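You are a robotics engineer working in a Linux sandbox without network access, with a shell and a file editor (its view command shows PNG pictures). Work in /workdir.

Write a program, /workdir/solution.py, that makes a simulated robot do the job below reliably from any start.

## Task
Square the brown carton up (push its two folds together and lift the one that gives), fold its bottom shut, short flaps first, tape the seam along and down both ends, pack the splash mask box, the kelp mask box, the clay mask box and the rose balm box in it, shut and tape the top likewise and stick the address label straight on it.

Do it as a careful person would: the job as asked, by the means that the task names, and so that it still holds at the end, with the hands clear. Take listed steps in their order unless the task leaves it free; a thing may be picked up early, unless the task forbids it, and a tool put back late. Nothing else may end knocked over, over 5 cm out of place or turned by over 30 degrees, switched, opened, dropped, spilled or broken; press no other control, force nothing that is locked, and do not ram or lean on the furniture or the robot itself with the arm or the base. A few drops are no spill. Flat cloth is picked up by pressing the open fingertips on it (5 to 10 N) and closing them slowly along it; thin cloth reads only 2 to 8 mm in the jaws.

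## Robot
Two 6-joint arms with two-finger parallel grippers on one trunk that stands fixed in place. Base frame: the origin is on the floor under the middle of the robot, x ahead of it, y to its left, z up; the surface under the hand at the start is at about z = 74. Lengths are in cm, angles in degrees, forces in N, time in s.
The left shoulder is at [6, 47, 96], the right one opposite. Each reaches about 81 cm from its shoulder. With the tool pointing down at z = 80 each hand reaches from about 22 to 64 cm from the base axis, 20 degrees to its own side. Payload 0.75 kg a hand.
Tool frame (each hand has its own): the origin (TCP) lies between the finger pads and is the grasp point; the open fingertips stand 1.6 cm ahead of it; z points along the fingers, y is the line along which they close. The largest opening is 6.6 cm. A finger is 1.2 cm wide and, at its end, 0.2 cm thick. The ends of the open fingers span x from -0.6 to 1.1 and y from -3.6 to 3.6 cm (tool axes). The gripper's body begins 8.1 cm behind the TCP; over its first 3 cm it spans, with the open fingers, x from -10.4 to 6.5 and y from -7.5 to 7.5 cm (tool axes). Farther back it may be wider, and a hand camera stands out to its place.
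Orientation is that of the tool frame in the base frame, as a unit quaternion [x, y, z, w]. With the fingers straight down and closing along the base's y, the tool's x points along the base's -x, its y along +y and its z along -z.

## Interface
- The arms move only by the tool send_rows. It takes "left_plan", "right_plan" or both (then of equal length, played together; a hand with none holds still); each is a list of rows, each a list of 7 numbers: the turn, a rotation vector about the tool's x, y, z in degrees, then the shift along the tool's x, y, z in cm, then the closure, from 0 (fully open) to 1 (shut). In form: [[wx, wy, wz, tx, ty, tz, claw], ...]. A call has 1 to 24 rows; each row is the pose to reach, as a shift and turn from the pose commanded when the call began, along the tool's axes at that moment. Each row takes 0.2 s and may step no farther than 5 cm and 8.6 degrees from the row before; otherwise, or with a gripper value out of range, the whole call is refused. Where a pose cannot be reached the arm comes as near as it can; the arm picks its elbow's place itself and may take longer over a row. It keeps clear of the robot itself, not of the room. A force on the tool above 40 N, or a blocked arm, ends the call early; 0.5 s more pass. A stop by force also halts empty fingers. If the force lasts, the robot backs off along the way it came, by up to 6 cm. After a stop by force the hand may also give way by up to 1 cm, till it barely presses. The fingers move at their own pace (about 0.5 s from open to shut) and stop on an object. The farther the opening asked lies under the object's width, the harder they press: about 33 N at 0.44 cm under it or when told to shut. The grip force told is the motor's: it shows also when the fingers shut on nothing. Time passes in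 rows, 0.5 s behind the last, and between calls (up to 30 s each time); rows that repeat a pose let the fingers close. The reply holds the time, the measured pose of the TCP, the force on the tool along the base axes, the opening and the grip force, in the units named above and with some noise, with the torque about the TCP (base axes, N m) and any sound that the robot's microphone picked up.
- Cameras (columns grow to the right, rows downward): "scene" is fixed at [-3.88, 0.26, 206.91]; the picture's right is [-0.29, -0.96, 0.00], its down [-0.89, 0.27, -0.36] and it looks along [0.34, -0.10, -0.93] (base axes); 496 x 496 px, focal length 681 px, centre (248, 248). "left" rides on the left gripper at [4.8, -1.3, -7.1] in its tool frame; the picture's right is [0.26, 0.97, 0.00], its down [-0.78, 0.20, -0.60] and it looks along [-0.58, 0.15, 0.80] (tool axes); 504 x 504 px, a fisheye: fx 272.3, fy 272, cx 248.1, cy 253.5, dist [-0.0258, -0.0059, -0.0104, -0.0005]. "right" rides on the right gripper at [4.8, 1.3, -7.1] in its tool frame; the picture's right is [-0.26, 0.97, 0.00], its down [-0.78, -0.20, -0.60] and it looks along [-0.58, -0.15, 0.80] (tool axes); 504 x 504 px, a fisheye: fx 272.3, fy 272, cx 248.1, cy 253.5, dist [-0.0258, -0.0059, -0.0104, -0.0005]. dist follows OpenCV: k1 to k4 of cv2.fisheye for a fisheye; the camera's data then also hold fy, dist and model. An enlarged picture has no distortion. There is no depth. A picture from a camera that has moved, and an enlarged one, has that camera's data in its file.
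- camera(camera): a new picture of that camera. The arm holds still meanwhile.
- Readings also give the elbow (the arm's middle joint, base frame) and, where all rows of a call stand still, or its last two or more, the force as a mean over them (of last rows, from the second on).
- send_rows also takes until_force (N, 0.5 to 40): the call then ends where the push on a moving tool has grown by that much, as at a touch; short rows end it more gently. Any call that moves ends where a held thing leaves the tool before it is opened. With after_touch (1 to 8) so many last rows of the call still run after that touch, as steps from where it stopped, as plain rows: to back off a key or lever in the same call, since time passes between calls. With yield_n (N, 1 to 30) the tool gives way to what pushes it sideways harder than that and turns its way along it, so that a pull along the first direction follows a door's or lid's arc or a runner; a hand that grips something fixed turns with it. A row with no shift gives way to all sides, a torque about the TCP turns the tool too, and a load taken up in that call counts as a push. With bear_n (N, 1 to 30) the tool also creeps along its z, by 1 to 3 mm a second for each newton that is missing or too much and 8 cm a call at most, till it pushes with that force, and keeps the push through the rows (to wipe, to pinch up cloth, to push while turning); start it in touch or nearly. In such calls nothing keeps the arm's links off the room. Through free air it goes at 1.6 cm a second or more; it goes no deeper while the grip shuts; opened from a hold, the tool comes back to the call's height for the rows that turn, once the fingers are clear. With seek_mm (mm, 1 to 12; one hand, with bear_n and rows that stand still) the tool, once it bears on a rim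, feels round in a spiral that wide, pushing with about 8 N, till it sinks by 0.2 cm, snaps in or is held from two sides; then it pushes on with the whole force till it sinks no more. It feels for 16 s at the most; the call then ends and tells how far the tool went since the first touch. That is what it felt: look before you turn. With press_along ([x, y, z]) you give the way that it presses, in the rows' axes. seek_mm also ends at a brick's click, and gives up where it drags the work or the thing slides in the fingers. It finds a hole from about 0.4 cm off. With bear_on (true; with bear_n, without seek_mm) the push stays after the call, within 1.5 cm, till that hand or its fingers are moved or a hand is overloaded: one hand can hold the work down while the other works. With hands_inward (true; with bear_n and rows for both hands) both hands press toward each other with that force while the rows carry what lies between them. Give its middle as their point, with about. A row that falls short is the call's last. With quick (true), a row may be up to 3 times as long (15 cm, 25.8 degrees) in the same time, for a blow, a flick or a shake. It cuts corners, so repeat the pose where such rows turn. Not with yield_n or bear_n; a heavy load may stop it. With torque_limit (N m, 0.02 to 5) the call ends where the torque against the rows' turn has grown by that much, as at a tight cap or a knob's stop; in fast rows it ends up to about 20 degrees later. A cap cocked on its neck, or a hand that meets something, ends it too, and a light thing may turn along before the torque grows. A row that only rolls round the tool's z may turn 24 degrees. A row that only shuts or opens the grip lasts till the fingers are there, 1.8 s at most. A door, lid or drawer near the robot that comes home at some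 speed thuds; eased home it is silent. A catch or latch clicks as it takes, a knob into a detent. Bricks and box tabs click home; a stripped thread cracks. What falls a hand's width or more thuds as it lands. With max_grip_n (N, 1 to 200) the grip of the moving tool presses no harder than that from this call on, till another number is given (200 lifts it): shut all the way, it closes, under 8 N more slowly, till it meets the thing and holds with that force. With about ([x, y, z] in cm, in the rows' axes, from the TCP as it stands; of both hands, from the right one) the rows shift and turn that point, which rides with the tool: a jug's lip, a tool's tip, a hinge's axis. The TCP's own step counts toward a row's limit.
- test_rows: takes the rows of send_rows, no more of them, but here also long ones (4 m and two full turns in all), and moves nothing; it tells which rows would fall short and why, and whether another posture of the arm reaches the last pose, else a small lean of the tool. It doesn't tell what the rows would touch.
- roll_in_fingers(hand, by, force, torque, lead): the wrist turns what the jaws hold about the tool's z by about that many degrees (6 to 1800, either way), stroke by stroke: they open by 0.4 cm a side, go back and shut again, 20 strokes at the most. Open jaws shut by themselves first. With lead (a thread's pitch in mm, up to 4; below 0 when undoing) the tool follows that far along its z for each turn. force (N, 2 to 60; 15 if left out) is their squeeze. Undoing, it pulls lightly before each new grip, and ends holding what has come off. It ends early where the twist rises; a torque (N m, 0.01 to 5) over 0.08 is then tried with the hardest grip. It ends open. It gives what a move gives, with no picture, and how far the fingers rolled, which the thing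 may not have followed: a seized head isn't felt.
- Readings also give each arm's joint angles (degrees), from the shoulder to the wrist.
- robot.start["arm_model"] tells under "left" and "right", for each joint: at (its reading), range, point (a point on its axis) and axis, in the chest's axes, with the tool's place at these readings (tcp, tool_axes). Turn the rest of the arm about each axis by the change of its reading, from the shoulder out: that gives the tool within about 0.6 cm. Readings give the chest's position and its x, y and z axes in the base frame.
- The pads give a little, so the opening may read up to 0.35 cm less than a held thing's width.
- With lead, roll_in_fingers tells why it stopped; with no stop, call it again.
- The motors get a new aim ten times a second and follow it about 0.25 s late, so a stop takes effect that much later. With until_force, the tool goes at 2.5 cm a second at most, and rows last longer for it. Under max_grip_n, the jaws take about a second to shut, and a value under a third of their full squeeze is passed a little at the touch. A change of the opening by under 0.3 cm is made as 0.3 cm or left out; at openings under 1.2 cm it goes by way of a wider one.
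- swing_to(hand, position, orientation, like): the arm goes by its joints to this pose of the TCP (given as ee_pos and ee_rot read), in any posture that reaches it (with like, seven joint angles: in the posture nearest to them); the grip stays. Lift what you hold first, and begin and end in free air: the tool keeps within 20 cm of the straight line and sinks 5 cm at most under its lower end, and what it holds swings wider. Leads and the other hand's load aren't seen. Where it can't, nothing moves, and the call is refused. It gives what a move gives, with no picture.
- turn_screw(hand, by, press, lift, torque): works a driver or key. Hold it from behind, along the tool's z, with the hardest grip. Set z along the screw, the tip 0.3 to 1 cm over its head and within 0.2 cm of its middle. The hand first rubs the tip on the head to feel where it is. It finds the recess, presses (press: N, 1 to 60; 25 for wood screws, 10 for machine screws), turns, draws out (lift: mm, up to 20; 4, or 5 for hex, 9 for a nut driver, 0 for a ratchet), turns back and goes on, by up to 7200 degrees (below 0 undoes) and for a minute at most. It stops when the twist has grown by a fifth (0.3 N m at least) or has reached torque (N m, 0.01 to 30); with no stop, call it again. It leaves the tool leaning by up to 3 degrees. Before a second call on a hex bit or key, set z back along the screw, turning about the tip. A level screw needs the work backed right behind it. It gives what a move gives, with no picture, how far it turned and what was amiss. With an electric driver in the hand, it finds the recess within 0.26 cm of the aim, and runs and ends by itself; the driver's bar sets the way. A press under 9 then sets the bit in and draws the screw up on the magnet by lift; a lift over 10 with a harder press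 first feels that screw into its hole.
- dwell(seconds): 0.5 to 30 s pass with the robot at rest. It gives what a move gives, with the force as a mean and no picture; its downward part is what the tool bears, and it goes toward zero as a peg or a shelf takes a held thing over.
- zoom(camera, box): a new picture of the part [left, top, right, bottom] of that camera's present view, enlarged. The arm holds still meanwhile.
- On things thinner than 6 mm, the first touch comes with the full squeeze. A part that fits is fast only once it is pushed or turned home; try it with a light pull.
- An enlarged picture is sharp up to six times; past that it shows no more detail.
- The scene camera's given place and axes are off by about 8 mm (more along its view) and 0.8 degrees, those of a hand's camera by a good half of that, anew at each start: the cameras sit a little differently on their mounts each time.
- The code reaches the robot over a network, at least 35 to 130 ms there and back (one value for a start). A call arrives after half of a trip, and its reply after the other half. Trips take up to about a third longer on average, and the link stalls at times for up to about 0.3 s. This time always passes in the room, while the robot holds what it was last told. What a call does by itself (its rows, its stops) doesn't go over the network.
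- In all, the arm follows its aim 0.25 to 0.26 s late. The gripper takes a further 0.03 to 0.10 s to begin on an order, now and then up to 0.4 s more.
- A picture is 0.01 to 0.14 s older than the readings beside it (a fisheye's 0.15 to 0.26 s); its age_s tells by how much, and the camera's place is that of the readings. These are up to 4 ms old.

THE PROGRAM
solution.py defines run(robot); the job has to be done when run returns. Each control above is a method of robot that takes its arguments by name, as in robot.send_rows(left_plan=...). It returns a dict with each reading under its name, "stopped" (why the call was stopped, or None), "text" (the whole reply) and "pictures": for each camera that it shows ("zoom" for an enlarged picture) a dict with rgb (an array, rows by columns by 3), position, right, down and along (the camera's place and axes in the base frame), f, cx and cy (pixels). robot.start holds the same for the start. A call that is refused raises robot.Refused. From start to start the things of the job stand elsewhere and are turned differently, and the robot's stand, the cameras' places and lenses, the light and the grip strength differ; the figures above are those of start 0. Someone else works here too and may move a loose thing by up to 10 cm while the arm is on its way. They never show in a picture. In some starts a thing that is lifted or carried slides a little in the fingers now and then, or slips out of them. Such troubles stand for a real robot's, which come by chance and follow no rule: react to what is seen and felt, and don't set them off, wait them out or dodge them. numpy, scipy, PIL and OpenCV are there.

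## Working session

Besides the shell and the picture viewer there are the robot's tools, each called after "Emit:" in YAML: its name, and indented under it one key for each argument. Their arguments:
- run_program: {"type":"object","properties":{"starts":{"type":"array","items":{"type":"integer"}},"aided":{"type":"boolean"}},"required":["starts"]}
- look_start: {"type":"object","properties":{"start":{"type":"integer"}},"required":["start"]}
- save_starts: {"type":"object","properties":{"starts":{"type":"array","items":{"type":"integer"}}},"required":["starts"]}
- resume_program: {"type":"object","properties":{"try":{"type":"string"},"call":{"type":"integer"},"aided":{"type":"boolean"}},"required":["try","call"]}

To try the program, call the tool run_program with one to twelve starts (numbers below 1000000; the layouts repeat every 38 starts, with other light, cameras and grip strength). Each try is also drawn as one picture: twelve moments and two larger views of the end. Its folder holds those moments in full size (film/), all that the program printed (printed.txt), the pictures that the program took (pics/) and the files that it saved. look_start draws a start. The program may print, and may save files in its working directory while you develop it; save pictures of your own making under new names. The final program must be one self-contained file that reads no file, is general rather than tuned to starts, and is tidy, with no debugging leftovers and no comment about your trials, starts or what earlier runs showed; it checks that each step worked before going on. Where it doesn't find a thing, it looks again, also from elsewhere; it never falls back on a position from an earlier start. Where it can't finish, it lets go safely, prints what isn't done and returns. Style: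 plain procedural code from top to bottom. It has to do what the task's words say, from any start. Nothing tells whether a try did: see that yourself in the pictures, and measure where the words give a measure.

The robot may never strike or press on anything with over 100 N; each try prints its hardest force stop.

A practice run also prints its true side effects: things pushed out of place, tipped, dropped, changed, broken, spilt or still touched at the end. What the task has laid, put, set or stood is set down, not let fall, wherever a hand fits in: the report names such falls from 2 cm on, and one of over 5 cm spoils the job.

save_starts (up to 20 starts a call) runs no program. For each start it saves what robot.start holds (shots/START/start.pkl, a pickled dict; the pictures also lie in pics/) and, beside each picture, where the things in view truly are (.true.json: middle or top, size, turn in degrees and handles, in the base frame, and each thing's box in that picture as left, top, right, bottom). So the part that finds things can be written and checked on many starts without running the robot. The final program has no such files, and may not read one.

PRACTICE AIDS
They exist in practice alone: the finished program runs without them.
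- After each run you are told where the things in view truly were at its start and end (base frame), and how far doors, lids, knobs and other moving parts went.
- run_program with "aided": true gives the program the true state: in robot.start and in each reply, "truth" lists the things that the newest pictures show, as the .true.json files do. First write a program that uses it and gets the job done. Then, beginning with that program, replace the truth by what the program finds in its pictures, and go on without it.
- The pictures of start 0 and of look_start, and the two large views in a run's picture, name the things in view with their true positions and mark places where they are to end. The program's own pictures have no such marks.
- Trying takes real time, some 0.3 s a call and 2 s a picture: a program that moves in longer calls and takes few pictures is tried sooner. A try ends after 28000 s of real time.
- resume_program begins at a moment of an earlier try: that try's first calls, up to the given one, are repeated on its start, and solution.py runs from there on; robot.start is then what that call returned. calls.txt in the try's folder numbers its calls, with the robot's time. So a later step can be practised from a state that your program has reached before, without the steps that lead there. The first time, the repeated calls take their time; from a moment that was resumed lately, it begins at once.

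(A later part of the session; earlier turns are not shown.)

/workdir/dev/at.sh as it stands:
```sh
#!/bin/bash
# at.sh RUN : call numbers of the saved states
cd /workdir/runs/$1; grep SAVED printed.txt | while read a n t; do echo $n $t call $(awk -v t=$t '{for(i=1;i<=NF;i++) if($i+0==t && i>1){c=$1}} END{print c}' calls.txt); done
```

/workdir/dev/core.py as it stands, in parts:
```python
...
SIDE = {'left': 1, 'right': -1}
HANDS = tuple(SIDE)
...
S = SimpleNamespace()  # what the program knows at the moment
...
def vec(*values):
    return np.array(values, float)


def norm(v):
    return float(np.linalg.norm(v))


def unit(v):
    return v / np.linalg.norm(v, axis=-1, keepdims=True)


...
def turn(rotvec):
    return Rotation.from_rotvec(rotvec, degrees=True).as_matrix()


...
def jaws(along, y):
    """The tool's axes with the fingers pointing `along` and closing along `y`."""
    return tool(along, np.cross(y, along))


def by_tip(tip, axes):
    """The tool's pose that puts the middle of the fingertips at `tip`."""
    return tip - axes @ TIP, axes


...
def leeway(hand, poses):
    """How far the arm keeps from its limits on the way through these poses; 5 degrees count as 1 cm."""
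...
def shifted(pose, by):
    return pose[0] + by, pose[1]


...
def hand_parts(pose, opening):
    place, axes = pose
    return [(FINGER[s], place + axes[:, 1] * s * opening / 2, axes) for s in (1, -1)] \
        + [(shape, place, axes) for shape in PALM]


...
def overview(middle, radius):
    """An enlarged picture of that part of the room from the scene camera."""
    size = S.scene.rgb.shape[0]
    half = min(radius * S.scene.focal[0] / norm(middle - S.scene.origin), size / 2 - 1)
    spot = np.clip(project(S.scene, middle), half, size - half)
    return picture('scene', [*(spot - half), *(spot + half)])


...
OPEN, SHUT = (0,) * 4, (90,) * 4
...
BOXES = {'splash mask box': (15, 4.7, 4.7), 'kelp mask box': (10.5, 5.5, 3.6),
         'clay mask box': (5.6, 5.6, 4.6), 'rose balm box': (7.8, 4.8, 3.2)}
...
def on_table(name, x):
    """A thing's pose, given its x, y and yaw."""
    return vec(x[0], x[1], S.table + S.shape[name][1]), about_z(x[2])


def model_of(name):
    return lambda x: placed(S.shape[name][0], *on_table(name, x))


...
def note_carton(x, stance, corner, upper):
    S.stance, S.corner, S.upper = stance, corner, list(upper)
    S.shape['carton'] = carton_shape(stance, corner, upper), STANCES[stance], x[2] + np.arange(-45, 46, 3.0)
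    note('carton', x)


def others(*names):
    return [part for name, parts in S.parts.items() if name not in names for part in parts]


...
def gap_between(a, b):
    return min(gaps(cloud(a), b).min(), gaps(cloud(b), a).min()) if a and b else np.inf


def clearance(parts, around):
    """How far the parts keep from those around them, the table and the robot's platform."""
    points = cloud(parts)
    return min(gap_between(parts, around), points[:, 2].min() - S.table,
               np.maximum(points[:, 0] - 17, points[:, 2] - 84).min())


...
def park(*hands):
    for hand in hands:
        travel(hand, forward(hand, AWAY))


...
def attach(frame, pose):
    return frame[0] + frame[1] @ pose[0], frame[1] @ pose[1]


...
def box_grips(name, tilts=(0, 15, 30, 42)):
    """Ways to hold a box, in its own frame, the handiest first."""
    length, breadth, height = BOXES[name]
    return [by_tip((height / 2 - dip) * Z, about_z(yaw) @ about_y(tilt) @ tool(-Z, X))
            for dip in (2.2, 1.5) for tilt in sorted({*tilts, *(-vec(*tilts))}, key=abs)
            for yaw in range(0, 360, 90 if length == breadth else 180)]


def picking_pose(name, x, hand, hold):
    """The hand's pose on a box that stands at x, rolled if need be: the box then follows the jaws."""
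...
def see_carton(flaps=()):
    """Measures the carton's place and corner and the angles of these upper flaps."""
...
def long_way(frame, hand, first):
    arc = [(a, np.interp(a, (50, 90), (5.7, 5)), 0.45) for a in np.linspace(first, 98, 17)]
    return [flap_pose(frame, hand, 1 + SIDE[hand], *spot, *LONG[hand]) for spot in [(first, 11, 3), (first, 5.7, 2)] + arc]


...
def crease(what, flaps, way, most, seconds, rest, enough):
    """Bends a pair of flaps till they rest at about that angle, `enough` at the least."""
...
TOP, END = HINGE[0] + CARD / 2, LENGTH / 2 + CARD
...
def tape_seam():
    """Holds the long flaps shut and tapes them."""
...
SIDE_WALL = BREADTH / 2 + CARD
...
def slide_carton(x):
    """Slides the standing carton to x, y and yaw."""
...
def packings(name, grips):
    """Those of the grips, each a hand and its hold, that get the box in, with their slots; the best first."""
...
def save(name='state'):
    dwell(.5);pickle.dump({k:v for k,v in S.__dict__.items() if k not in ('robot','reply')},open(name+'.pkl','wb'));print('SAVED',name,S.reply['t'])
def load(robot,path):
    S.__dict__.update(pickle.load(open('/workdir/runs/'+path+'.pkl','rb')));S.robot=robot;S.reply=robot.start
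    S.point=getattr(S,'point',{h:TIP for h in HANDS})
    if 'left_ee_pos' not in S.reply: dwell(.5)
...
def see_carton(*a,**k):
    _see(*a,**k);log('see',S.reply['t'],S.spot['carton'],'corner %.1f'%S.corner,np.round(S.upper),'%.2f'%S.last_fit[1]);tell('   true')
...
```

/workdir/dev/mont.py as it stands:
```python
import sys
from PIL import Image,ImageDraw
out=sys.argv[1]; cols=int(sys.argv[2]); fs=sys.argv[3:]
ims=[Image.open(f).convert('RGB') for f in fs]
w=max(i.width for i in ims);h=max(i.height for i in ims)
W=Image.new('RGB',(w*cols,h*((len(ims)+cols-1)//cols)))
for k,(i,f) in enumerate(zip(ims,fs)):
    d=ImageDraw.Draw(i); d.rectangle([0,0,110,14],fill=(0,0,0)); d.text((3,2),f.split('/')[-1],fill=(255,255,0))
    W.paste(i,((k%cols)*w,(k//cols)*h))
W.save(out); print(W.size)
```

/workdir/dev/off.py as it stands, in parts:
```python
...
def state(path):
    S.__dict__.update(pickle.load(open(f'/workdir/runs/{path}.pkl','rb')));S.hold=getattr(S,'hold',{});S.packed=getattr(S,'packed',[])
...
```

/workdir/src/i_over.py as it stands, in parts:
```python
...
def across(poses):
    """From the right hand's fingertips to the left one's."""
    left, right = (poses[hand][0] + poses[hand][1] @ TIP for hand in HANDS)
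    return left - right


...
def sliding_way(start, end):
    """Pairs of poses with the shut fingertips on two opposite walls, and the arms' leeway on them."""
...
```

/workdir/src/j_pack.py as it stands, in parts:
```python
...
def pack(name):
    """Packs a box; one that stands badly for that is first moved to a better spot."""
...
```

```bash
cd /workdir; cat src/i_over.py src/j_pack.py; cat dev/dev.py dev/off.py dev/mk.sh dev/l.sh
```

```text
# ---------------------------------------------------------------- the carton between both hands

SIDE_WALL = BREADTH / 2 + CARD


def across(poses):
    """From the right hand's fingertips to the left one's."""
    left, right = (poses[hand][0] + poses[hand][1] @ TIP for hand in HANDS)
    return left - right


def apart(poses, by, up=0):
    return {hand: shifted(poses[hand], SIDE[hand] * by * unit(across(poses)) + up * Z) for hand in HANDS}


def hug(steps, claw, force):
    """Takes the carton between the fingertips through these pairs of poses. False if it slipped."""
    for hand in HANDS:
        grip(hand, claw)
        travel(hand, apart(steps[0], 3, 6)[hand])
    go(apart(steps[0], 2.5))
    go(apart(steps[0], 0.8), step=1)
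    move(apart(steps[0], -0.4), step=0.3, hold=1)
    for k, poses in enumerate(steps):
        held = move(apart(poses, -0.4), 1.5, 6, hold=3 * (k in (0, len(steps) - 1)),
                    pushes={hand: -SIDE[hand] * force * unit(across(poses)) for hand in HANDS}) \
            and norm(tip_of('left') - tip_of('right')) > norm(across(poses)) - 2
        if k%3==0 or not held or k==len(steps)-1: log(k,'span %.1f'%(norm(tip_of('left') - tip_of('right'))-norm(across(poses))),lag('left'),lag('right'));tell()
        if not held:
            break
    move(apart(S.aim, 0.4), hold=2, pushes={hand: 0 * Z for hand in HANDS})
    move({hand: [apart(S.aim, 2.5, up)[hand] for up in (0, 8)] for hand in HANDS}, step=2)
    return held


def sliding_way(start, end):
    """Pairs of poses with the shut fingertips on two opposite walls, and the arms' leeway on them."""
    n = 1 + int(norm((end - start) * vec(1, 1, 0.2)) / 4)
    frames = [on_table('carton', start + (end - start) * k / n) for k in range(n + 1)]
    around, results = others('carton'), []
    for wall in (SIDE_WALL * Y, -END * X):
        best = {}
        for hand, s in SIDE.items():
            inward = -s * unit(wall)
            holds_ = [by_tip(s * wall + 2.5 * Z - 0.15 * inward, jaws(turn(spin * inward) @ (inward - 0.85 * Z), side * inward))
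                      for spin in (0, 25, -25, 50, -50) for side in (1, -1)]
            ways = [[attach(frame, hold) for frame in frames] for hold in holds_]
            rooms = [min(3, leeway(hand, [shifted(way[0], 8 * Z), *way, shifted(way[-1], 8 * Z)]) - 0.5,
                         *(clearance(hand_parts(pose, 0), around) for pose in (way[0], way[-1]))) for way in ways]
            best[hand] = max(zip(rooms, ways), key=lambda pair: pair[0])
        results.append(([dict(zip(HANDS, pair)) for pair in zip(*(best[hand][1] for hand in HANDS))],
                        min(best[hand][0] for hand in HANDS)))
    return max(results, key=lambda result: result[1])


def slide_carton(x):
    """Slides the standing carton to x, y and yaw."""
    steps, room = sliding_way(S.spot['carton'], x)
    log('slide room %.1f' % room, across(steps[0]))
    if room < 0:
        raise Failed('the carton is out of reach')
    hug(steps, 1, 8)
    note('carton', x)
    see_carton()


def side_poses(x, height, roll):
    """The open fingertips on the long walls, with the carton rolled over its end."""
    level, lean = about_z(x[2]), 7 * cos(roll)
    return {hand: by_tip(vec(*x[:2], S.table + height) + s * SIDE_WALL * level[:, 1],
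                         level @ about_y(-roll) @ tool(vec(0, -s * cos(lean), -sin(lean)), Z))
            for hand, s in SIDE.items()}


def overturning_way(x):
    low, last = STANCES['on its flaps'] - 1.8, STANCES['upright'] + 1.8
    return [side_poses(x, height, 0) for height in (low, low + 2, low + 7)] \
        + [side_poses(x, 24, roll) for roll in range(0, 181, 15)] \
        + [side_poses(x, height, 180) for height in (18, 12, last + 2, last + 0.7, last - 0.3)]


def turn_over():
    """Lifts the carton off its flaps, rolls it over and stands it on its bottom."""
    if not hug(overturning_way(S.spot['carton']), 0, 10):
        raise Failed('the carton slipped from between the hands')
    note_carton(S.spot['carton'], 'upright', S.corner, OPEN)
    see_carton(flaps=range(4))


# ---------------------------------------------------------------- packing

FLOOR = 2 * CARD
THICK = [block((-size / 2, size / 2), (-5, CARD / 2), (-hinge, hinge)) for size, hinge in zip((LENGTH, BREADTH), HINGE)] * 2 \
    + [block((-size / 2, size / 2), (-5, CARD / 2), (0, FLAP)) for size in (LENGTH, BREADTH)] * 2


def in_carton(name):
    place, axes = carton_frame()
    return axes.T @ (on_table(name, S.spot[name])[0] - place)


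def slots(name):
    """Places for a box: along and across the carton, the height it stands at, its turn and its roll on
    the way in. The first two go side by side on the floor, the others on top of them, in the
    middle, where the short flaps don't sweep."""
    if not S.packed:
        return [(u, row * 4.7, FLOOR, 0, row * 20) for row in (1, -1) for u in (0, 1.5, -1.5)]
    if len(S.packed) == 1:
        row = -np.sign(in_carton(S.packed[0])[1])
        return [(u, row * 3.4, FLOOR, 0, row * 16) for u in (0, 1.5, -1.5, 3, -3)]
    under = S.packed[-2]
    n = np.clip(in_carton(under)[1], *vec(-1, 1) * ((BREADTH - BOXES[name][0]) / 2 - 0.7))
    return [(n * cos(S.corner), n, FLOOR + BOXES[under][2], 90, 0)]


def packing_way(name, hand, slot, hold):
    """The hand's poses from over the carton down to the slot; a rolled box lands on its inner edge."""
    u, n, level, yaw, roll = slot
    edge = vec(0, np.sign(roll) * BOXES[name][1] / 2, BOXES[name][2] / 2)
    box = vec(u, n, level + 0.1 + abs(roll) / 50 - STANCES['upright'] + edge[2]) - edge + turn(roll * X) @ edge
    last = attach(carton_frame(), attach((box, turn(roll * X) @ about_z(yaw)), hold))
    tip = last[0] + last[1] @ TIP + 4.5 * carton_frame()[1] @ turn(roll * X) @ Z
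    return [leaning(hand, tip + up * Z, last[1], 1) for up in (15.5 - level, 8 - level / 2, 0)] + [last]


def packing_room(name, way, hold):
    """How far the hand, opened a little, and the box keep from the carton and the boxes in it."""
    shell = [(shape, *part[1:]) for shape, part in zip(THICK, S.parts['carton'])]
    boxes = [part for other in S.packed for part in S.parts[other]]
    return min(min(gap_between(hand_parts(pose, BOXES[name][1] + 0.5), shell + boxes) + 0.5,
                   gap_between(placed(S.shape[name][0], *attach(pose, invert(hold))), shell + boxes * (k < 3)))
               for k, pose in enumerate(way))


def packings(name, grips):
    """Those of the grips, each a hand and its hold, that get the box in, with their slots; the best first."""
    results = []
    for hand, hold in grips:
        ways = [(slot, packing_way(name, hand, slot, hold)) for slot in slots(name)]
        rooms = [(min(0.5, packing_room(name, way, hold)) - 0.01 * k, slot)
                 for k, (slot, way) in enumerate(ways) if slack(hand, way[-1]) > 0.6 and leeway(hand, way) > 0.5]
        if rooms and max(rooms)[0] > -0.5:
            results.append((max(rooms)[0] - 0.001 * len(results), hand, hold, max(rooms)[1]))
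    return [result[1:] for result in sorted(results, key=lambda result: -result[0])]


def put_in(name, hand, slot):
    """Sets the held box into its slot."""
    way = packing_way(name, hand, slot, S.hold[hand])
    travel(hand, way[0])
    if lost(name, hand):
        return
    go({hand: way[1:3]}, step=2)
    move({hand: way[3]}, step=0.8, hold=2)
    status(hand,'in');tell()
    S.load[hand] = []
    grip(hand, 1 - (BOXES[name][1] + 0.55) / 6.6)
    status(hand,'open')
    move({hand: way[2::-1]}, step=1.5)
    S.shape[name] = S.shape[name][0], slot[2] + BOXES[name][2] / 2, None
    note(name, vec(*attach(carton_frame(), (vec(*slot[:2], 0), np.eye(3)))[0][:2], S.spot['carton'][2] + slot[3]))
    S.packed.append(name)
    see_carton(flaps=(0, 2))
    views = glance(carton_frame()[0], 16)
    x, support = fit(model_of(name), S.spot[name], (1, 1, 5), views + S.views, others(name))
    log('packed', name, slot, 'expected', S.spot[name], 'seen', x, '%.2f' % support, truth().get(name, {}).get('centre'))
    if support > 0.3:
        note(name, x)


def pack(name):
    """Packs a box; one that stands badly for that is first moved to a better spot."""
    for _ in range(8):
        options = packings(name, [(hand, hold) for hold in box_grips(name, (0, 8)) for hand in HANDS])

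        def choice(x):
            return next((option for option in options if picking_pose(name, x, *option[:2])), None)

        if not choice(S.spot[name]):
            note(name, S.spot[name] + 180 * Z)
        best = choice(S.spot[name])
        log('pack', name, len(options), best and (best[0], best[2]))
        if not best:
            if not shift_box(name, filter(choice, free_spots(name, S.parts['carton'], ()))):
                break
        elif pick(name, *best[:2]):
            put_in(name, best[0], best[2])
            if name in S.packed:
                return
    raise Failed(f'the {name} could not be packed')


# ======== dev only
import pickle,time,os
np.set_printoptions(precision=2,suppress=True,linewidth=170)
def save(name='state'):
    dwell(.5);pickle.dump({k:v for k,v in S.__dict__.items() if k not in ('robot','reply')},open(name+'.pkl','wb'));print('SAVED',name,S.reply['t'])
def load(robot,path):
    S.__dict__.update(pickle.load(open('/workdir/runs/'+path+'.pkl','rb')));S.robot=robot;S.reply=robot.start
    S.point=getattr(S,'point',{h:TIP for h in HANDS})
    if 'left_ee_pos' not in S.reply: dwell(.5)
def slim(v):
    return SimpleNamespace(**{k:x for k,x in v.__dict__.items() if k not in ('tone','depth')})
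def truth(cams=('scene',)):
    t={}
    for c in cams: t.update({k['name']:k for k in S.robot.camera(camera=c).get('truth') or []})
    return t
def log(*a):
    with open('log.txt','a') as f: print(*a,file=f)
def tell(tag='',cams=('scene',)):
    t=truth(cams);o=[]
    for n,v in t.items():
        w=n.split()
        if n=='brown carton': o.insert(0,f"C{v['centre']}y{v['yaw']:.0f}t{v['tilt']}")
        elif n.startswith('brown carton') and 'now' in v and abs(v['now'])>1.5: o.append(''.join(k[0] for k in [w[2].replace('back','k')]+w[3:])+f"={v['now']:.0f}")
    log(tag,S.reply['t'],' '.join(o[:1]+sorted(o[1:])))
def status(h,tag=''):
    log(f"{tag} t{S.reply['t']} {h[0]} tip{tip_of(h)} lag{lag(h)} r{rotvec(pose_of(h)[1]@S.aim[h][1].T).round(1)} push{S.push[h].round(1)} F{vec(*S.reply[h+'_contact_force'])} w{width(h)} q{joints(h).round(0)}",(S.reply['stopped'] or '')[:30])
_take=take
def take(r):
    _take(r)
    odd={k:v for k,v in r.items() if k not in ('text','pictures','truth','t') and v is not None and not any(w in k for w in ('ee_','force','torque','width','joint','elbow','chest','still press','stops so far','stopped in'))}
    if odd and odd!={'heard':'rip'}: log('  !',r['t'],str(odd)[:170])
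_fit=fit
def fit(*a,**k):
    r=_fit(*a,**k);S.last_fit=r;return r
_confirm=confirm
def confirm(name,views):
    x=S.spot[name];ok=_confirm(name,views);log('confirm',S.reply['t'],name[:6],ok,S.spot[name],'d',S.spot[name]-x,'%.2f'%S.last_fit[1]);return ok
_see=see_carton
def see_carton(*a,**k):
    _see(*a,**k);log('see',S.reply['t'],S.spot['carton'],'corner %.1f'%S.corner,np.round(S.upper),'%.2f'%S.last_fit[1]);tell('   true')
def true_gun(t):
    from scipy.optimize import least_squares
    d=vec(*t['handles'][0])-vec(*t['centre'])
    def res(w):
        M=turn(w);A=M[:,0];y=heading(t['yaw'])
        return np.r_[(M@vec(-9.34,-1.7,0)-d)/.05,(np.degrees(np.arccos(np.clip(M[2,2],-1,1)))-t['tilt'])/.3,(A[0]*y[1]-A[1]*y[0])/(.005*np.hypot(*A[:2])+.002)]
    M=turn(least_squares(res,rotvec(held_gun()[1])).x)
    return vec(*t['centre'])+M@vec(3.15,.77,0),M
def where(tag='',cams=('scene','right','left')):
    t={}
    for c in cams:
        t.update(truth((c,)))
        if 'red tape gun' in t and 'brown carton inside top' in t: break
    if 'brown carton inside top' in t: k=t['brown carton inside top'];S.true_frame=vec(*k['centre'][:2],74+STANCES[S.stance]),about_z(carton_frame()[1][0,0]*0+S.spot['carton'][2]+wrap(k['yaw']-S.spot['carton'][2],180))
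    if 'red tape gun' not in t: return log(tag,'no truth')
    c,M=true_gun(t['red tape gun']);F=getattr(S,'true_frame',carton_frame());r=F[1].T@(c+M@ROLLER-F[0]);G=F[1].T@M;f=carton_frame()
    log(tag,r.round(1),'L%.0f'%np.degrees(np.arctan2(G[0,0],-G[2,0])),'ax',np.degrees(G[::2,2]).round(),'mine',roller_spot(f).round(1),'F',(f[1].T@vec(*S.reply['right_contact_force'])).round(),'w',width('right'),S.heard[-8:]);S.heard=''
# offline helpers
import sys,glob,pickle,time
exec(''.join(open(f).read() for f in sorted(glob.glob('/workdir/src/*.py'))))
np.set_printoptions(precision=2,suppress=True,linewidth=170)
def case(run):
    st=pickle.load(open(f'/workdir/runs/{run}/state.pkl','rb'));S.__dict__.update(st);S.table=TABLE;S.parts={};S.spot={}
    views,t=pickle.load(open(f'/workdir/runs/{run}/views.pkl','rb'))
    return [prepare(v) for v in views],t
def mont(ims,cols,path='/workdir/view/a.png',size=None):
    if size: ims=[cv2.resize(i,(size,int(size*i.shape[0]/i.shape[1])),interpolation=cv2.INTER_AREA) for i in ims]
    h=max(i.shape[0] for i in ims);w=max(i.shape[1] for i in ims);rows=-(-len(ims)//cols)
    out=np.zeros((rows*h,cols*w,3),np.uint8)
    for k,i in enumerate(ims):
        if i.ndim==2: i=np.dstack([i]*3)
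        out[k//cols*h:k//cols*h+i.shape[0],k%cols*w:k%cols*w+i.shape[1]]=i
    cv2.imwrite(path,out[...,::-1])
def draw(view,parts,around=(),k=2,crop=True,col=(255,0,255)):
    im=cv2.resize(view.rgb,None,fx=k,fy=k,interpolation=cv2.INTER_CUBIC);P=outline(parts)
    ok=facing(view,P,list(parts)+list(around))&in_sight(view,P[:,0],project(view,P[:,0]))
    a=project(view,P[:,0]-.5*P[:,1])*k-.5;b=project(view,P[:,0]+.5*P[:,1])*k-.5
    for p,q in zip(a[ok],b[ok]): cv2.line(im,tuple((p*8).astype(int)),tuple((q*8).astype(int)),col,1,cv2.LINE_AA,3)
    if crop and ok.any():
        lo=a[ok].min(0);hi=a[ok].max(0);c=(lo+hi)/2;h=(hi-lo).max()/2*1.15+8
        M=np.array([[1,0,h-c[0]],[0,1,h-c[1]]]);im=cv2.warpAffine(im,M.round(),(int(2*h),)*2)
    return im
RUNS=['068_start%d'%s for s in (9,12,17,19,36,20,29,24)];R70=['070_start%d'%s for s in (24,48,41,72)]
import json
def truth0(s):
    t={}
    for f in glob.glob(f'/workdir/shots/{s%38}/pics/000_*.true.json'): t.update({k['name']:k for k in json.load(open(f))['things']})
    return t
def state(path):
    S.__dict__.update(pickle.load(open(f'/workdir/runs/{path}.pkl','rb')));S.hold=getattr(S,'hold',{});S.packed=getattr(S,'packed',[])
def layout(s):
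    L,S.near=pickle.load(open('/workdir/dev/layouts.pkl','rb'))[s];S.table=TABLE;S.shape=dict(SHAPES);S.spot={};S.parts={};S.packed=[];S.hold={};S.load={h:[] for h in HANDS}
    S.reply={'left_width':6.6,'right_width':6.6}
    for n,x in L.items(): note(n,x)
    note_carton(L['carton'],'on its side',2,OPEN)
    points = cloud(others());S.span = points[:, 1].min(), points[:, 1].max() + 4
#!/bin/bash
# usage: mk.sh < experiment
cd /workdir; cat src/*.py dev/dev.py > dev/core.py; cat dev/core.py - > solution.py; python3 -m py_compile solution.py; python3 -m pyflakes solution.py 2>/dev/null | grep -i undefined
#!/bin/bash
cd /workdir; r=${1:-$(ls -d runs/* | tail -1)}; cat $r/log.txt | sed 's/np.float64//g; s/  */ /g; s/\[ /[/g'; dev/at.sh $(basename $r); tail -1 $r/calls.txt
```

View /workdir/start0/pics/000_scene.png

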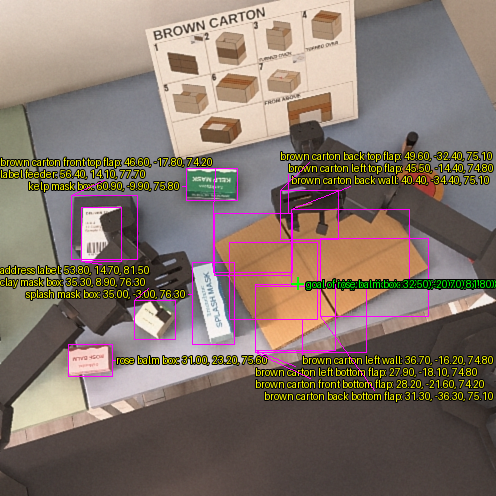

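```bash
cd /workdir; ls runs/094_start24 | head -30; tail -5 runs/094_start24/calls.txt; cat runs/094_start24/printed.txt | tail -30; ls view | head -50; cat start0/pics/000_scene.json | head -c 1500
```

```text
calls.txt
clay.pkl
film
film.png
kelp.pkl
log.txt
pics
printed.txt
solution.py
849 1180.7 s camera
850 1181.8 s dwell
851 1182.0 s zoom
852 1182.1 s camera
853 1183.3 s dwell
SAVED kelp 1133.9
SAVED clay 1183.3
Traceback (most recent call last):
  File "solution.py", line 1837, in run
    pack(name);S.views=None;save(name[:4])
    ~~~~^^^^^^
  File "solution.py", line 1772, in pack
    raise Failed(f'the {name} could not be packed')
<run_path>.Failed: the rose balm box could not be packed
a.png
b.png
m0.png
m1.png
m2.png
m3.png
m4.png
top0.png
top1.png
{"position": [-3.88, 0.26, 206.91], "right": [-0.2866, -0.9581, 0.0], "down": [-0.8945, 0.2676, -0.358], "along": [0.343, -0.1026, -0.9337], "f": 681.4, "cx": 248.0, "cy": 248.0, "age_s": 0.115}
```

```bash
cd /workdir; python3 - <<'E'
import re
p='src/i_over.py';s=open(p).read()
s=s.replace("""            rooms = [min(3, leeway(hand, [shifted(way[0], 8 * Z), *way, shifted(way[-1], 8 * Z)]) - 0.5,
                         *(clearance(hand_parts(pose, 0), around) for pose in (way[0], way[-1]))) for way in ways]""",
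"""            rooms = [min(3, leeway(hand, [shifted(way[0], 8 * Z), *way, shifted(way[-1], 8 * Z)]) - 0.5,
                         *(clearance(hand_parts(pose, 0), around) for pose in (way[0], way[-1])),
                         gap_between(hand_parts(shifted(way[0], 6 * Z + 3 * s * frames[0][1] @ unit(wall)), 0), flaps))
                     for way in ways]""")
s=s.replace("""    around, results = others('carton'), []
    for wall""","""    around, flaps, results = others('carton'), model_of('carton')(start)[4:8], []
    for wall""")
open(p,'w').write(s)
E
cat > /tmp/t.py <<'E'
exec(open('/workdir/dev/off.py').read())
state('094_start24/clay');S.reply={'left_width':6.6,'right_width':6.6}
print(S.spot,S.near,S.upper,S.corner)
for x in [(38,-2,-25),(37,-2,-25),(38,-2,-30)]:
    st,room=sliding_way(S.spot['carton'],vec(*x));print(x,room,across(st[0]))
n='rose balm box'
t=time.time()
for tl in ((0,8),(16,),(24,)):
  o=packings(n,[(h,hold) for hold in box_grips(n,tl) for h in HANDS]);print(tl,[(a[0],bool(picking_pose(n,S.spot[n],*a[:2])),bool(picking_pose(n,S.spot[n]+180*Z,*a[:2]))) for a in o],time.time()-t)
E
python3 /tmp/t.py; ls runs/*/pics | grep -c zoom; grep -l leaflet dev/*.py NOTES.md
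```

```text
{'carton': array([ 36.51,  -5.02, -34.28]), 'feeder': array([ 60.35,  27.45, -90.74]), 'gun': array([ 51.19, -43.36,   9.65]), 'splash mask box': array([ 39.6,  -1.7, -30. ]), 'kelp mask box': array([ 35.31,  -7.76, -35.11]), 'rose balm box': array([32.28, 23.29, 85.68]), 'clay mask box': array([38.44, -1.38, 56.17])} 26.996388426300875 [np.float64(-40.0514392168805), np.float64(-0.4180381583873133), np.float64(-46.89434520419412), np.float64(-1.3118196511218647)] 92.70617044462016
(38, -2, -25) -0.6708512407874079 [ 8.98 13.17  0.  ]
(37, -2, -25) -0.6708512407874079 [ 8.98 13.17  0.  ]
(38, -2, -30) -0.6708512407874079 [ 8.98 13.17  0.  ]
(0, 8) [('right', False, False), ('right', False, False), ('right', False, False), ('right', False, False), ('right', False, False)] 0.03558826446533203
(16,) [('left', True, True), ('left', True, True), ('left', True, True), ('right', False, False)] 0.0870976448059082
(24,) [('left', True, True), ('left', True, True)] 0.13178706169128418
292
NOTES.md
```

```bash
cd /workdir; sed -i 's/box_grips(name, (0, 8)) for hand in HANDS\])/box_grips(name, (0, 8, 16, 24)) for hand in HANDS])/' src/j_pack.py
dev/mk.sh <<'E'
def run(robot):
    load(robot,'094_start24/clay')
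    park(*HANDS)
    v=overview(vec(78,-12,85),22);cv2.imwrite('leaf.png',v.rgb[...,::-1])
    pack('rose balm box');S.views=None;save('rose')
    crease('short', (1, 3), short_way, 12, 60, 88, 76);S.views=None;save('short2')
    crease('long', (0, 2), lambda frame, hand: long_way(frame, hand, S.upper[1 + SIDE[hand]]), 14, 30, 53, 40);S.views=None;save('long2')
E
```

```text
(no output)
```

Emit:
resume_program:
  try: "094_start24"
  call: 853
  aided: true

```text
start 24: the program ran to its end; ended at 1421 s after 117 calls; force stops 0; side effects: none; picture: runs/095_start24/film.png
truly, at the start (base frame, cm): brown carton middle [46.2, -3.3, 74.2], turned -90.0 degrees; splash mask box middle [47.6, 17.2, 76.3], turned 78.0 degrees; brown carton inside top [41.2, -3.3, 81.8], turned -90.0 degrees; kelp mask box middle [65.0, 14.0, 75.8], turned 129.0 degrees; clay mask box middle [46.6, 33.3, 76.3], turned -170.0 degrees; rose balm box middle [32.3, 23.3, 75.6], turned 86.0 degrees; address label middle [57.7, 27.8, 81.5], turned -90.0 degrees; brown carton front bottom flap middle [36.8, -3.3, 74.2], turned to 0.0 degrees (shut 90.0, open 0.0); brown carton back bottom flap middle [36.8, -18.2, 75.1], turned to 0.0 degrees (shut 90.0, open 0.0); brown carton left bottom flap middle [37.2, 0.3, 74.8], turned to 0.0 degrees (shut 90.0, open 0.0); brown carton back wall middle [46.2, -18.2, 75.1], turned to 178.0 degrees (shut 90.0, open 0.0); brown carton left wall middle [46.2, 0.3, 74.8], turned to 2.0 degrees (shut 90.0, open 0.0); label feeder middle [60.3, 27.7, 77.7], turned -90.0 degrees; small pink bowl middle [38.2, 51.7, 75.8], turned -90.0 degrees; brown carton front top flap middle [55.6, -3.3, 74.2], turned to 0.0 degrees (shut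 90.0, open 0.0); brown carton left top flap middle [55.2, 0.3, 74.8], turned to 0.0 degrees (shut 90.0, open 0.0)
truly, at the end (base frame, cm): brown carton middle [33.8, -11.6, 79.7], turned 151.0 degrees; kelp mask box middle [36.5, -7.6, 76.5], turned -28.0 degrees; clay mask box middle [39.3, -1.0, 81.7], turned 153.0 degrees; rose balm box middle [36.2, -7.4, 79.9], turned 63.0 degrees; address label middle [57.7, 27.8, 81.5], turned -90.0 degrees; brown carton front top flap middle [35.2, -8.9, 87.6], turned to 53.2 degrees (shut 90.0, open 0.0); brown carton right top flap middle [31.0, -1.3, 85.1], turned to 87.2 degrees (shut 90.0, open 0.0); brown carton right wall middle [27.7, 0.6, 79.7], turned to 90.0 degrees (shut 90.0, open 0.0); brown carton back top flap middle [39.7, -0.8, 87.6], turned to 53.2 degrees (shut 90.0, open 0.0); brown carton back wall middle [41.2, 1.8, 79.7], turned to 90.0 degrees (shut 90.0, open 0.0); brown carton left top flap middle [43.9, -8.4, 85.1], turned to 87.2 degrees (shut 90.0, open 0.0); brown carton left wall middle [47.3, -10.3, 79.7], turned to 90.0 degrees (shut 90.0, open 0.0); brown carton back bottom flap middle [39.4, -1.5, 74.2], turned to 90.1 degrees (shut 90.0, open 0.0); brown carton left bottom flap middle [43.9, -8.4, 74.5], turned to 89.8 degrees (shut 90.0, open 0.0); red tape gun middle [48.3, -44.6, 76.9], turned 10.0 degrees
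truly, parts that move: brown carton front bottom flap turns from 90 (shut) to 0 (open) degrees: 0 at the start, 0 to 90.1 on the way, 90.1 at the end; brown carton back bottom flap turns from 90 (shut) to 0 (open) degrees: 0 at the start, 0 to 90.1 on the way, 90.1 at the end; brown carton left bottom flap turns from 90 (shut) to 0 (open) degrees: 0 at the start, 0 to 89.8 on the way, 89.8 at the end; brown carton back wall turns from 90 (shut) to 0 (open) degrees: 178 at the start, 90 to 178 on the way, 90 at the end; brown carton left wall turns from 90 (shut) to 0 (open) degrees: 2 at the start, 2 to 90 on the way, 90 at the end; brown carton front top flap turns from 90 (shut) to 0 (open) degrees: 0 at the start, -40.8 to 90.5 on the way, 53.2 at the end; brown carton left top flap turns from 90 (shut) to 0 (open) degrees: 0 at the start, 0 to 135.3 on the way, 87.2 at the end; brown carton back top flap turns from 90 (shut) to 0 (open) degrees: -45.7 at the start, -48 to 90.5 on the way, 53.2 at the end
SAVED rose 1230.2
SAVED short2 1343.6
SAVED long2 1421.2
```

```bash
cd /workdir; dev/l.sh | cut -c1-230; python3 dev/mont.py view/a.png 2 runs/095_start24/leaf.png $(ls runs/095_start24/film/* | tail -1)
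```

```text
pack rose balm box 11 ('left', ((0.134559972551741), (-2.8500000000000005), 4.34, 90, 0))
confirm 1197.9 rose b True [32.35 23.2 85.01] d [0.07 -0.09 -0.67] 0.66
in t1213.9 l tip[35.13 -7.7 80.38] lag[-0.11 0.25 -0.55] r[-0.4 -0.7 -0.1] push[0. 0. 0.] F[-3.6 4.5 -1.8] w4.64 q[57. 63. 33. 15. 77. -70.] 
 1213.9 C[32.7, -11.5, 79.7]y146t90 fbf=90 ftf=-41 kbf=90 ktf=-46 kw=93 lbf=90 lw=87 rbf=90 rw=87
open t1215.1 l tip[35.17 -7.74 80.39] lag[-0.16 0.29 -0.56] r[-0.7 -0.8 -0.2] push[0. 0. 0.] F[-3.3 5. 0. ] w5.33 q[57. 63. 33. 15. 77. -70.] 
see 1226.7 [36.52 -5.04 -34.2 ] corner 92.6 [-42. -0. -47. -1.] 0.60
 true 1226.7 C[32.7, -11.5, 79.7]y146t90 fbf=90 ftf=-41 kbf=90 ktf=-46 kw=93 lw=87 rbf=90 rw=87
packed rose balm box ((0.134559972551741), (-2.8500000000000005), 4.34, 90, 0) expected [35.02 -7.45 55.72] seen [35.02 -7.57 55.28] 0.72 [35.3, -7.5, 79.9]
bent t1262.1 l tip[30.51 -0.84 82.02] lag[-0.55 0.26 -0.9 ] r[-1. -1. 0.2] push[-3.9 4. -5.7] F[7.9 -7.4 7.2] w0.0 q[65. 37. 79. -7. 54. -145.] 
 t1262.1 r tip[42.99 -8.77 81.62] lag[0.09 -0.72 -0.51] r[0.9 -0.5 0.5] push[3.2 -2.6 -5.4] F[-6.4 4.2 7.3] w0.0 q[42. 45. 65. 11. 72. 72.] 
 1262.1 C[32.7, -11.5, 79.7]y146t90 fbf=90 kbf=90 ktf=-46 kw=93 lbf=90 ltf=135 lw=87 rbf=90 rtf=135 rw=87
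see 1341.3 [36.45 -5.12 -34.01] corner 92.3 [-41. 82. -48. 87.] 0.64
 true 1341.3 C[32.7, -11.5, 79.7]y146t90 fbf=90 ftf=-41 kbf=90 ktf=-46 kw=93 lbf=90 ltf=82 lw=87 rtf=82 rw=87
bent t1373.4 l tip[37.23 -3.68 85.74] lag[0.69 0.73 -1.02] r[-0.6 -1.2 -1.3] push[6.3 6. -3.6] F[-8.2 3. 19. ] w0.0 q[60. 31. 91. -13. 19. 40.] 
 t1373.4 r tip[35.16 -7.28 85.27] lag[-0.17 -0.02 -0.54] r[0.6 -0.5 0.2] push[1.5 -2.2 -8.2] F[-2.4 -1.4 20.2] w0.0 q[45. 21. 106. 37. 34. 47.] 
 1373.4 C[33.7, -11.6, 79.7]y151t90 fbf=90 ftf=90 kbf=90 ktf=90 kw=90 lbf=90 ltf=91 lw=90 rtf=91 rw=90
see 1418.8 [37.27 -4.98 -29.65] corner 90.1 [53. 85. 53. 89.] 0.64
 true 1418.8 C[33.8, -11.6, 79.7]y151t90 ftf=53 kbf=90 ktf=53 kw=90 lbf=90 ltf=87 lw=90 rtf=87 rw=90
rose 1230.2 call 889
short2 1343.6 call 930
long2 1421.2 call 970
970 1421.2 s dwell
(1280, 496)
```

View /workdir/view/a.png

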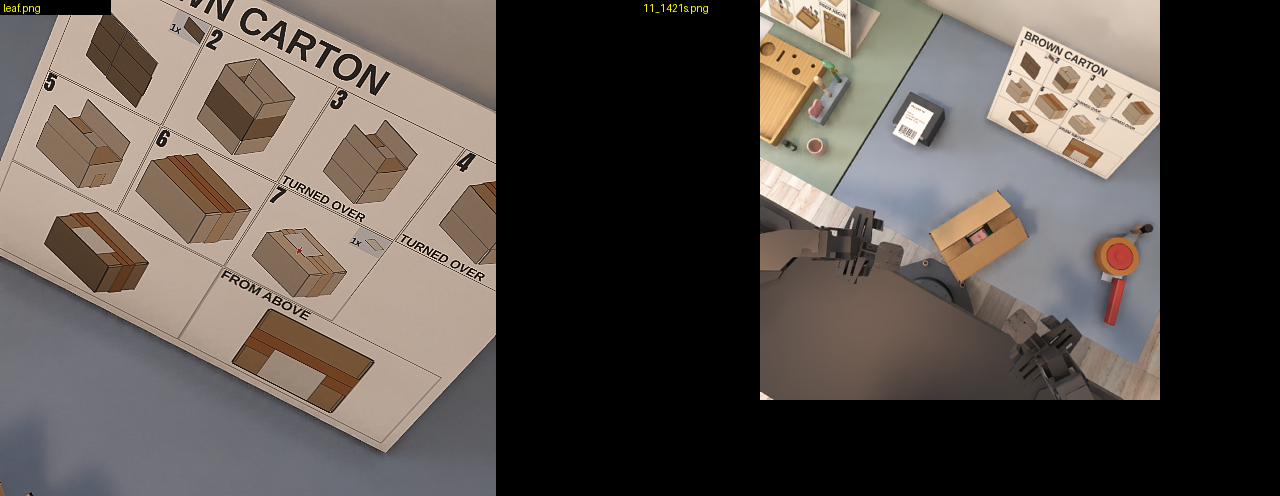

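```bash
cd /workdir; dev/mk.sh <<'E'
def run(robot):
    load(robot,'095_start24/long2')
    slide_carton(vec(38,-10.5,-34));S.views=None;save('atW')
    tape_seam();note_carton(S.spot['carton'],S.stance,S.corner,SHUT);see_carton();S.views=None;save('taped')
E
```

```text
(no output)
```

Emit:
resume_program:
  try: "095_start24"
  call: 970
  aided: true

```text
start 24: the program crashed; ended at 1421 s after 0 calls; force stops 0; side effects: none; picture: runs/096_start24/film.png
truly, at the start (base frame, cm): brown carton middle [46.2, -3.3, 74.2], turned -90.0 degrees; splash mask box middle [47.6, 17.2, 76.3], turned 78.0 degrees; brown carton inside top [41.2, -3.3, 81.8], turned -90.0 degrees; kelp mask box middle [65.0, 14.0, 75.8], turned 129.0 degrees; clay mask box middle [46.6, 33.3, 76.3], turned -170.0 degrees; rose balm box middle [32.3, 23.3, 75.6], turned 86.0 degrees; address label middle [57.7, 27.8, 81.5], turned -90.0 degrees; brown carton front bottom flap middle [36.8, -3.3, 74.2], turned to 0.0 degrees (shut 90.0, open 0.0); brown carton back bottom flap middle [36.8, -18.2, 75.1], turned to 0.0 degrees (shut 90.0, open 0.0); brown carton left bottom flap middle [37.2, 0.3, 74.8], turned to 0.0 degrees (shut 90.0, open 0.0); brown carton back wall middle [46.2, -18.2, 75.1], turned to 178.0 degrees (shut 90.0, open 0.0); brown carton left wall middle [46.2, 0.3, 74.8], turned to 2.0 degrees (shut 90.0, open 0.0); label feeder middle [60.3, 27.7, 77.7], turned -90.0 degrees; small pink bowl middle [38.2, 51.7, 75.8], turned -90.0 degrees; brown carton front top flap middle [55.6, -3.3, 74.2], turned to 0.0 degrees (shut 90.0, open 0.0); brown carton left top flap middle [55.2, 0.3, 74.8], turned to 0.0 degrees (shut 90.0, open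 0.0)
truly, at the end (base frame, cm): brown carton middle [33.8, -11.6, 79.7], turned 151.0 degrees; splash mask box middle [39.8, -1.1, 77.1], turned -25.0 degrees; kelp mask box middle [36.5, -7.6, 76.5], turned -28.0 degrees; clay mask box middle [39.3, -1.0, 81.7], turned 153.0 degrees; rose balm box middle [36.2, -7.4, 79.9], turned 63.0 degrees; address label middle [57.7, 27.8, 81.5], turned -90.0 degrees; brown carton front top flap middle [35.2, -8.9, 87.6], turned to 53.2 degrees (shut 90.0, open 0.0); brown carton right top flap middle [31.0, -1.3, 85.1], turned to 87.2 degrees (shut 90.0, open 0.0); brown carton right wall middle [27.7, 0.6, 79.7], turned to 90.0 degrees (shut 90.0, open 0.0); brown carton back top flap middle [39.7, -0.8, 87.6], turned to 53.2 degrees (shut 90.0, open 0.0); brown carton back wall middle [41.2, 1.8, 79.7], turned to 90.0 degrees (shut 90.0, open 0.0); brown carton left top flap middle [43.9, -8.4, 85.1], turned to 87.2 degrees (shut 90.0, open 0.0); brown carton left wall middle [47.3, -10.3, 79.7], turned to 90.0 degrees (shut 90.0, open 0.0); brown carton back bottom flap middle [39.4, -1.5, 74.2], turned to 90.1 degrees (shut 90.0, open 0.0); brown carton left bottom flap middle [43.9, -8.4, 74.5], turned to 89.8 degrees (shut 90.0, open 0.0); red tape gun middle [48.3, -44.6, 76.9], turned 10.0 degrees
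truly, parts that move: brown carton front bottom flap turns from 90 (shut) to 0 (open) degrees: 0 at the start, 0 to 90.1 on the way, 90.1 at the end; brown carton back bottom flap turns from 90 (shut) to 0 (open) degrees: 0 at the start, 0 to 90.1 on the way, 90.1 at the end; brown carton left bottom flap turns from 90 (shut) to 0 (open) degrees: 0 at the start, 0 to 89.8 on the way, 89.8 at the end; brown carton back wall turns from 90 (shut) to 0 (open) degrees: 178 at the start, 90 to 178 on the way, 90 at the end; brown carton left wall turns from 90 (shut) to 0 (open) degrees: 2 at the start, 2 to 90 on the way, 90 at the end; brown carton front top flap turns from 90 (shut) to 0 (open) degrees: 0 at the start, -40.8 to 90.5 on the way, 53.2 at the end; brown carton left top flap turns from 90 (shut) to 0 (open) degrees: 0 at the start, 0 to 135.3 on the way, 87.2 at the end; brown carton right top flap turns from 90 (shut) to 0 (open) degrees: -1.4 at the start, -1.4 to 135.3 on the way, 87.2 at the end
Traceback (most recent call last):
  File "solution.py", line 1836, in run
    slide_carton(vec(38,-10.5,-34));S.views=None;save('atW')
    ~~~~~~~~~~~~^^^^^^^^^^^^^^^^^^^
  File "solution.py", line 1645, in slide_carton
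    raise Failed('the carton is out of reach')
<run_path>.Failed: the carton is out of reach
```

```bash
cd /workdir; cat > /tmp/t.py <<'E'
exec(open('/workdir/dev/off.py').read())
state('095_start24/long2');S.reply={'left_width':6.6,'right_width':6.6}
start=S.spot['carton'];end=vec(38,-10.5,-34)
n = 1 + int(norm((end - start) * vec(1, 1, 0.2)) / 4)
frames = [on_table('carton', start + (end - start) * k / n) for k in range(n + 1)]
around, flaps = others('carton'), model_of('carton')(start)[4:8]
for wall in (SIDE_WALL * Y, -END * X):
  for hand, s in SIDE.items():
    inward = -s * unit(wall)
    for spin in (0, 25, -25, 50, -50):
      for side in (1,-1):
        hold=by_tip(s * wall + 2.5 * Z - 0.15 * inward, jaws(turn(spin * inward) @ (inward - 0.85 * Z), side * inward))
        way=[attach(frame, hold) for frame in frames]
        print(wall,hand,spin,side,'%.1f %.1f %.1f'%(leeway(hand, [shifted(way[0], 8 * Z), *way, shifted(way[-1], 8 * Z)]),min(clearance(hand_parts(pose, 0), around) for pose in (way[0], way[-1])),gap_between(hand_parts(shifted(way[0], 6 * Z + 3 * s * frames[0][1] @ unit(wall)), 0), flaps)))
E
python3 /tmp/t.py | awk '$(NF-2)>-3'
```

```text
[0.   7.82 0.  ] left 0 1 -1.0 -0.3 3.3
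[0.   7.82 0.  ] left 0 -1 0.7 -0.0 3.3
[0.   7.82 0.  ] left 25 1 3.7 -0.8 3.3
[0.   7.82 0.  ] left 25 -1 3.6 -0.8 3.2
[0.   7.82 0.  ] left 50 1 4.3 -1.3 3.2
[0.   7.82 0.  ] left 50 -1 4.3 -1.3 3.1
[0.   7.82 0.  ] right 0 1 -0.1 0.5 3.3
[0.   7.82 0.  ] right 0 -1 -0.2 0.5 3.3
[0.   7.82 0.  ] right 25 1 4.5 0.3 3.3
[0.   7.82 0.  ] right 25 -1 -0.5 0.3 3.2
[0.   7.82 0.  ] right -25 1 1.4 0.4 3.3
[0.   7.82 0.  ] right -25 -1 1.5 -0.3 3.3
[0.   7.82 0.  ] right 50 1 7.6 0.1 3.2
[0.   7.82 0.  ] right -50 1 -0.7 0.2 3.1
[0.   7.82 0.  ] right -50 -1 6.6 -2.3 3.2
[-11.37  -0.    -0.  ] left 0 1 4.1 -1.8 2.8
[-11.37  -0.    -0.  ] left 0 -1 -0.1 -1.7 2.8
[-11.37  -0.    -0.  ] left 25 1 5.5 -2.7 2.8
[-11.37  -0.    -0.  ] left -25 1 0.6 -0.8 2.8
[-11.37  -0.    -0.  ] left -25 -1 0.5 -0.9 2.8
[-11.37  -0.    -0.  ] left 50 1 3.4 -5.8 2.8
[-11.37  -0.    -0.  ] left 50 -1 2.1 -3.3 2.8
[-11.37  -0.    -0.  ] right 0 1 -2.4 3.2 2.8
[-11.37  -0.    -0.  ] right 0 -1 -2.0 3.2 2.8
[-11.37  -0.    -0.  ] right -25 1 1.5 3.2 2.8
[-11.37  -0.    -0.  ] right -25 -1 1.7 3.2 2.8
[-11.37  -0.    -0.  ] right -50 1 2.5 3.2 2.7
[-11.37  -0.    -0.  ] right -50 -1 2.5 2.3 2.7
```

```bash
cd /workdir; dev/mk.sh <<'E'
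def run(robot):
    load(robot,'095_start24/long2')
    for n in BOXES: del S.parts[n]
    slide_carton(vec(38,-10.5,-34));S.views=None;save('atW')
    tape_seam();note_carton(S.spot['carton'],S.stance,S.corner,SHUT);see_carton();S.views=None;save('taped')
E
```

```text
(no output)
```

Emit:
resume_program:
  try: "095_start24"
  call: 970
  aided: true

```text
start 24: the program ran to its end; ended at 1654 s after 230 calls; force stops 0; side effects: none; picture: runs/097_start24/film.png
truly, at the start (base frame, cm): brown carton middle [46.2, -3.3, 74.2], turned -90.0 degrees; splash mask box middle [47.6, 17.2, 76.3], turned 78.0 degrees; brown carton inside top [41.2, -3.3, 81.8], turned -90.0 degrees; kelp mask box middle [65.0, 14.0, 75.8], turned 129.0 degrees; clay mask box middle [46.6, 33.3, 76.3], turned -170.0 degrees; rose balm box middle [32.3, 23.3, 75.6], turned 86.0 degrees; address label middle [57.7, 27.8, 81.5], turned -90.0 degrees; brown carton front bottom flap middle [36.8, -3.3, 74.2], turned to 0.0 degrees (shut 90.0, open 0.0); brown carton back bottom flap middle [36.8, -18.2, 75.1], turned to 0.0 degrees (shut 90.0, open 0.0); brown carton left bottom flap middle [37.2, 0.3, 74.8], turned to 0.0 degrees (shut 90.0, open 0.0); brown carton back wall middle [46.2, -18.2, 75.1], turned to 178.0 degrees (shut 90.0, open 0.0); brown carton left wall middle [46.2, 0.3, 74.8], turned to 2.0 degrees (shut 90.0, open 0.0); label feeder middle [60.3, 27.7, 77.7], turned -90.0 degrees; small pink bowl middle [38.2, 51.7, 75.8], turned -90.0 degrees; brown carton front top flap middle [55.6, -3.3, 74.2], turned to 0.0 degrees (shut 90.0, open 0.0); brown carton left top flap middle [55.2, 0.3, 74.8], turned to 0.0 degrees (shut 90.0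, open 0.0)
truly, at the end (base frame, cm): brown carton middle [34.0, -16.4, 79.7], turned 147.0 degrees; address label middle [57.7, 27.8, 81.5], turned -90.0 degrees; brown carton right top flap middle [32.0, -6.0, 84.9], turned to 90.0 degrees (shut 90.0, open 0.0); brown carton right wall middle [28.8, -3.9, 79.7], turned to 89.9 degrees (shut 90.0, open 0.0); brown carton front top flap middle [36.1, -13.2, 85.3], turned to 90.1 degrees (shut 90.0, open 0.0); brown carton back top flap middle [40.3, -6.7, 85.3], turned to 90.3 degrees (shut 90.0, open 0.0); brown carton back wall middle [42.4, -3.5, 79.7], turned to 90.1 degrees (shut 90.0, open 0.0); brown carton left top flap middle [44.4, -14.0, 84.9], turned to 90.0 degrees (shut 90.0, open 0.0); brown carton left wall middle [47.6, -16.1, 79.7], turned to 89.9 degrees (shut 90.0, open 0.0); red tape gun middle [48.1, -44.8, 76.9], turned 10.0 degrees; label feeder middle [60.3, 27.8, 77.7], turned -90.0 degrees
truly, parts that move: brown carton front bottom flap turns from 90 (shut) to 0 (open) degrees: 0 at the start, 0 to 0 on the way, 0 at the end; brown carton back bottom flap turns from 90 (shut) to 0 (open) degrees: 0 at the start, 0 to 90.1 on the way, 90 at the end; brown carton left bottom flap turns from 90 (shut) to 0 (open) degrees: 0 at the start, 0 to 89.8 on the way, 89.7 at the end; brown carton back wall turns from 90 (shut) to 0 (open) degrees: 178 at the start, 90 to 178 on the way, 90.1 at the end; brown carton left wall turns from 90 (shut) to 0 (open) degrees: 2 at the start, 2 to 90 on the way, 89.9 at the end; brown carton front top flap turns from 90 (shut) to 0 (open) degrees: 0 at the start, 0 to 90.2 on the way, 90.1 at the end; brown carton left top flap turns from 90 (shut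) to 0 (open) degrees: 0 at the start, 0 to 90 on the way, 90 at the end; brown carton right top flap turns from 90 (shut) to 0 (open) degrees: 87.2 at the start, 87.2 to 90 on the way, 90 at the end
SAVED atW 1469.7
SAVED held 1526.2
SAVED taped 1654.0
```

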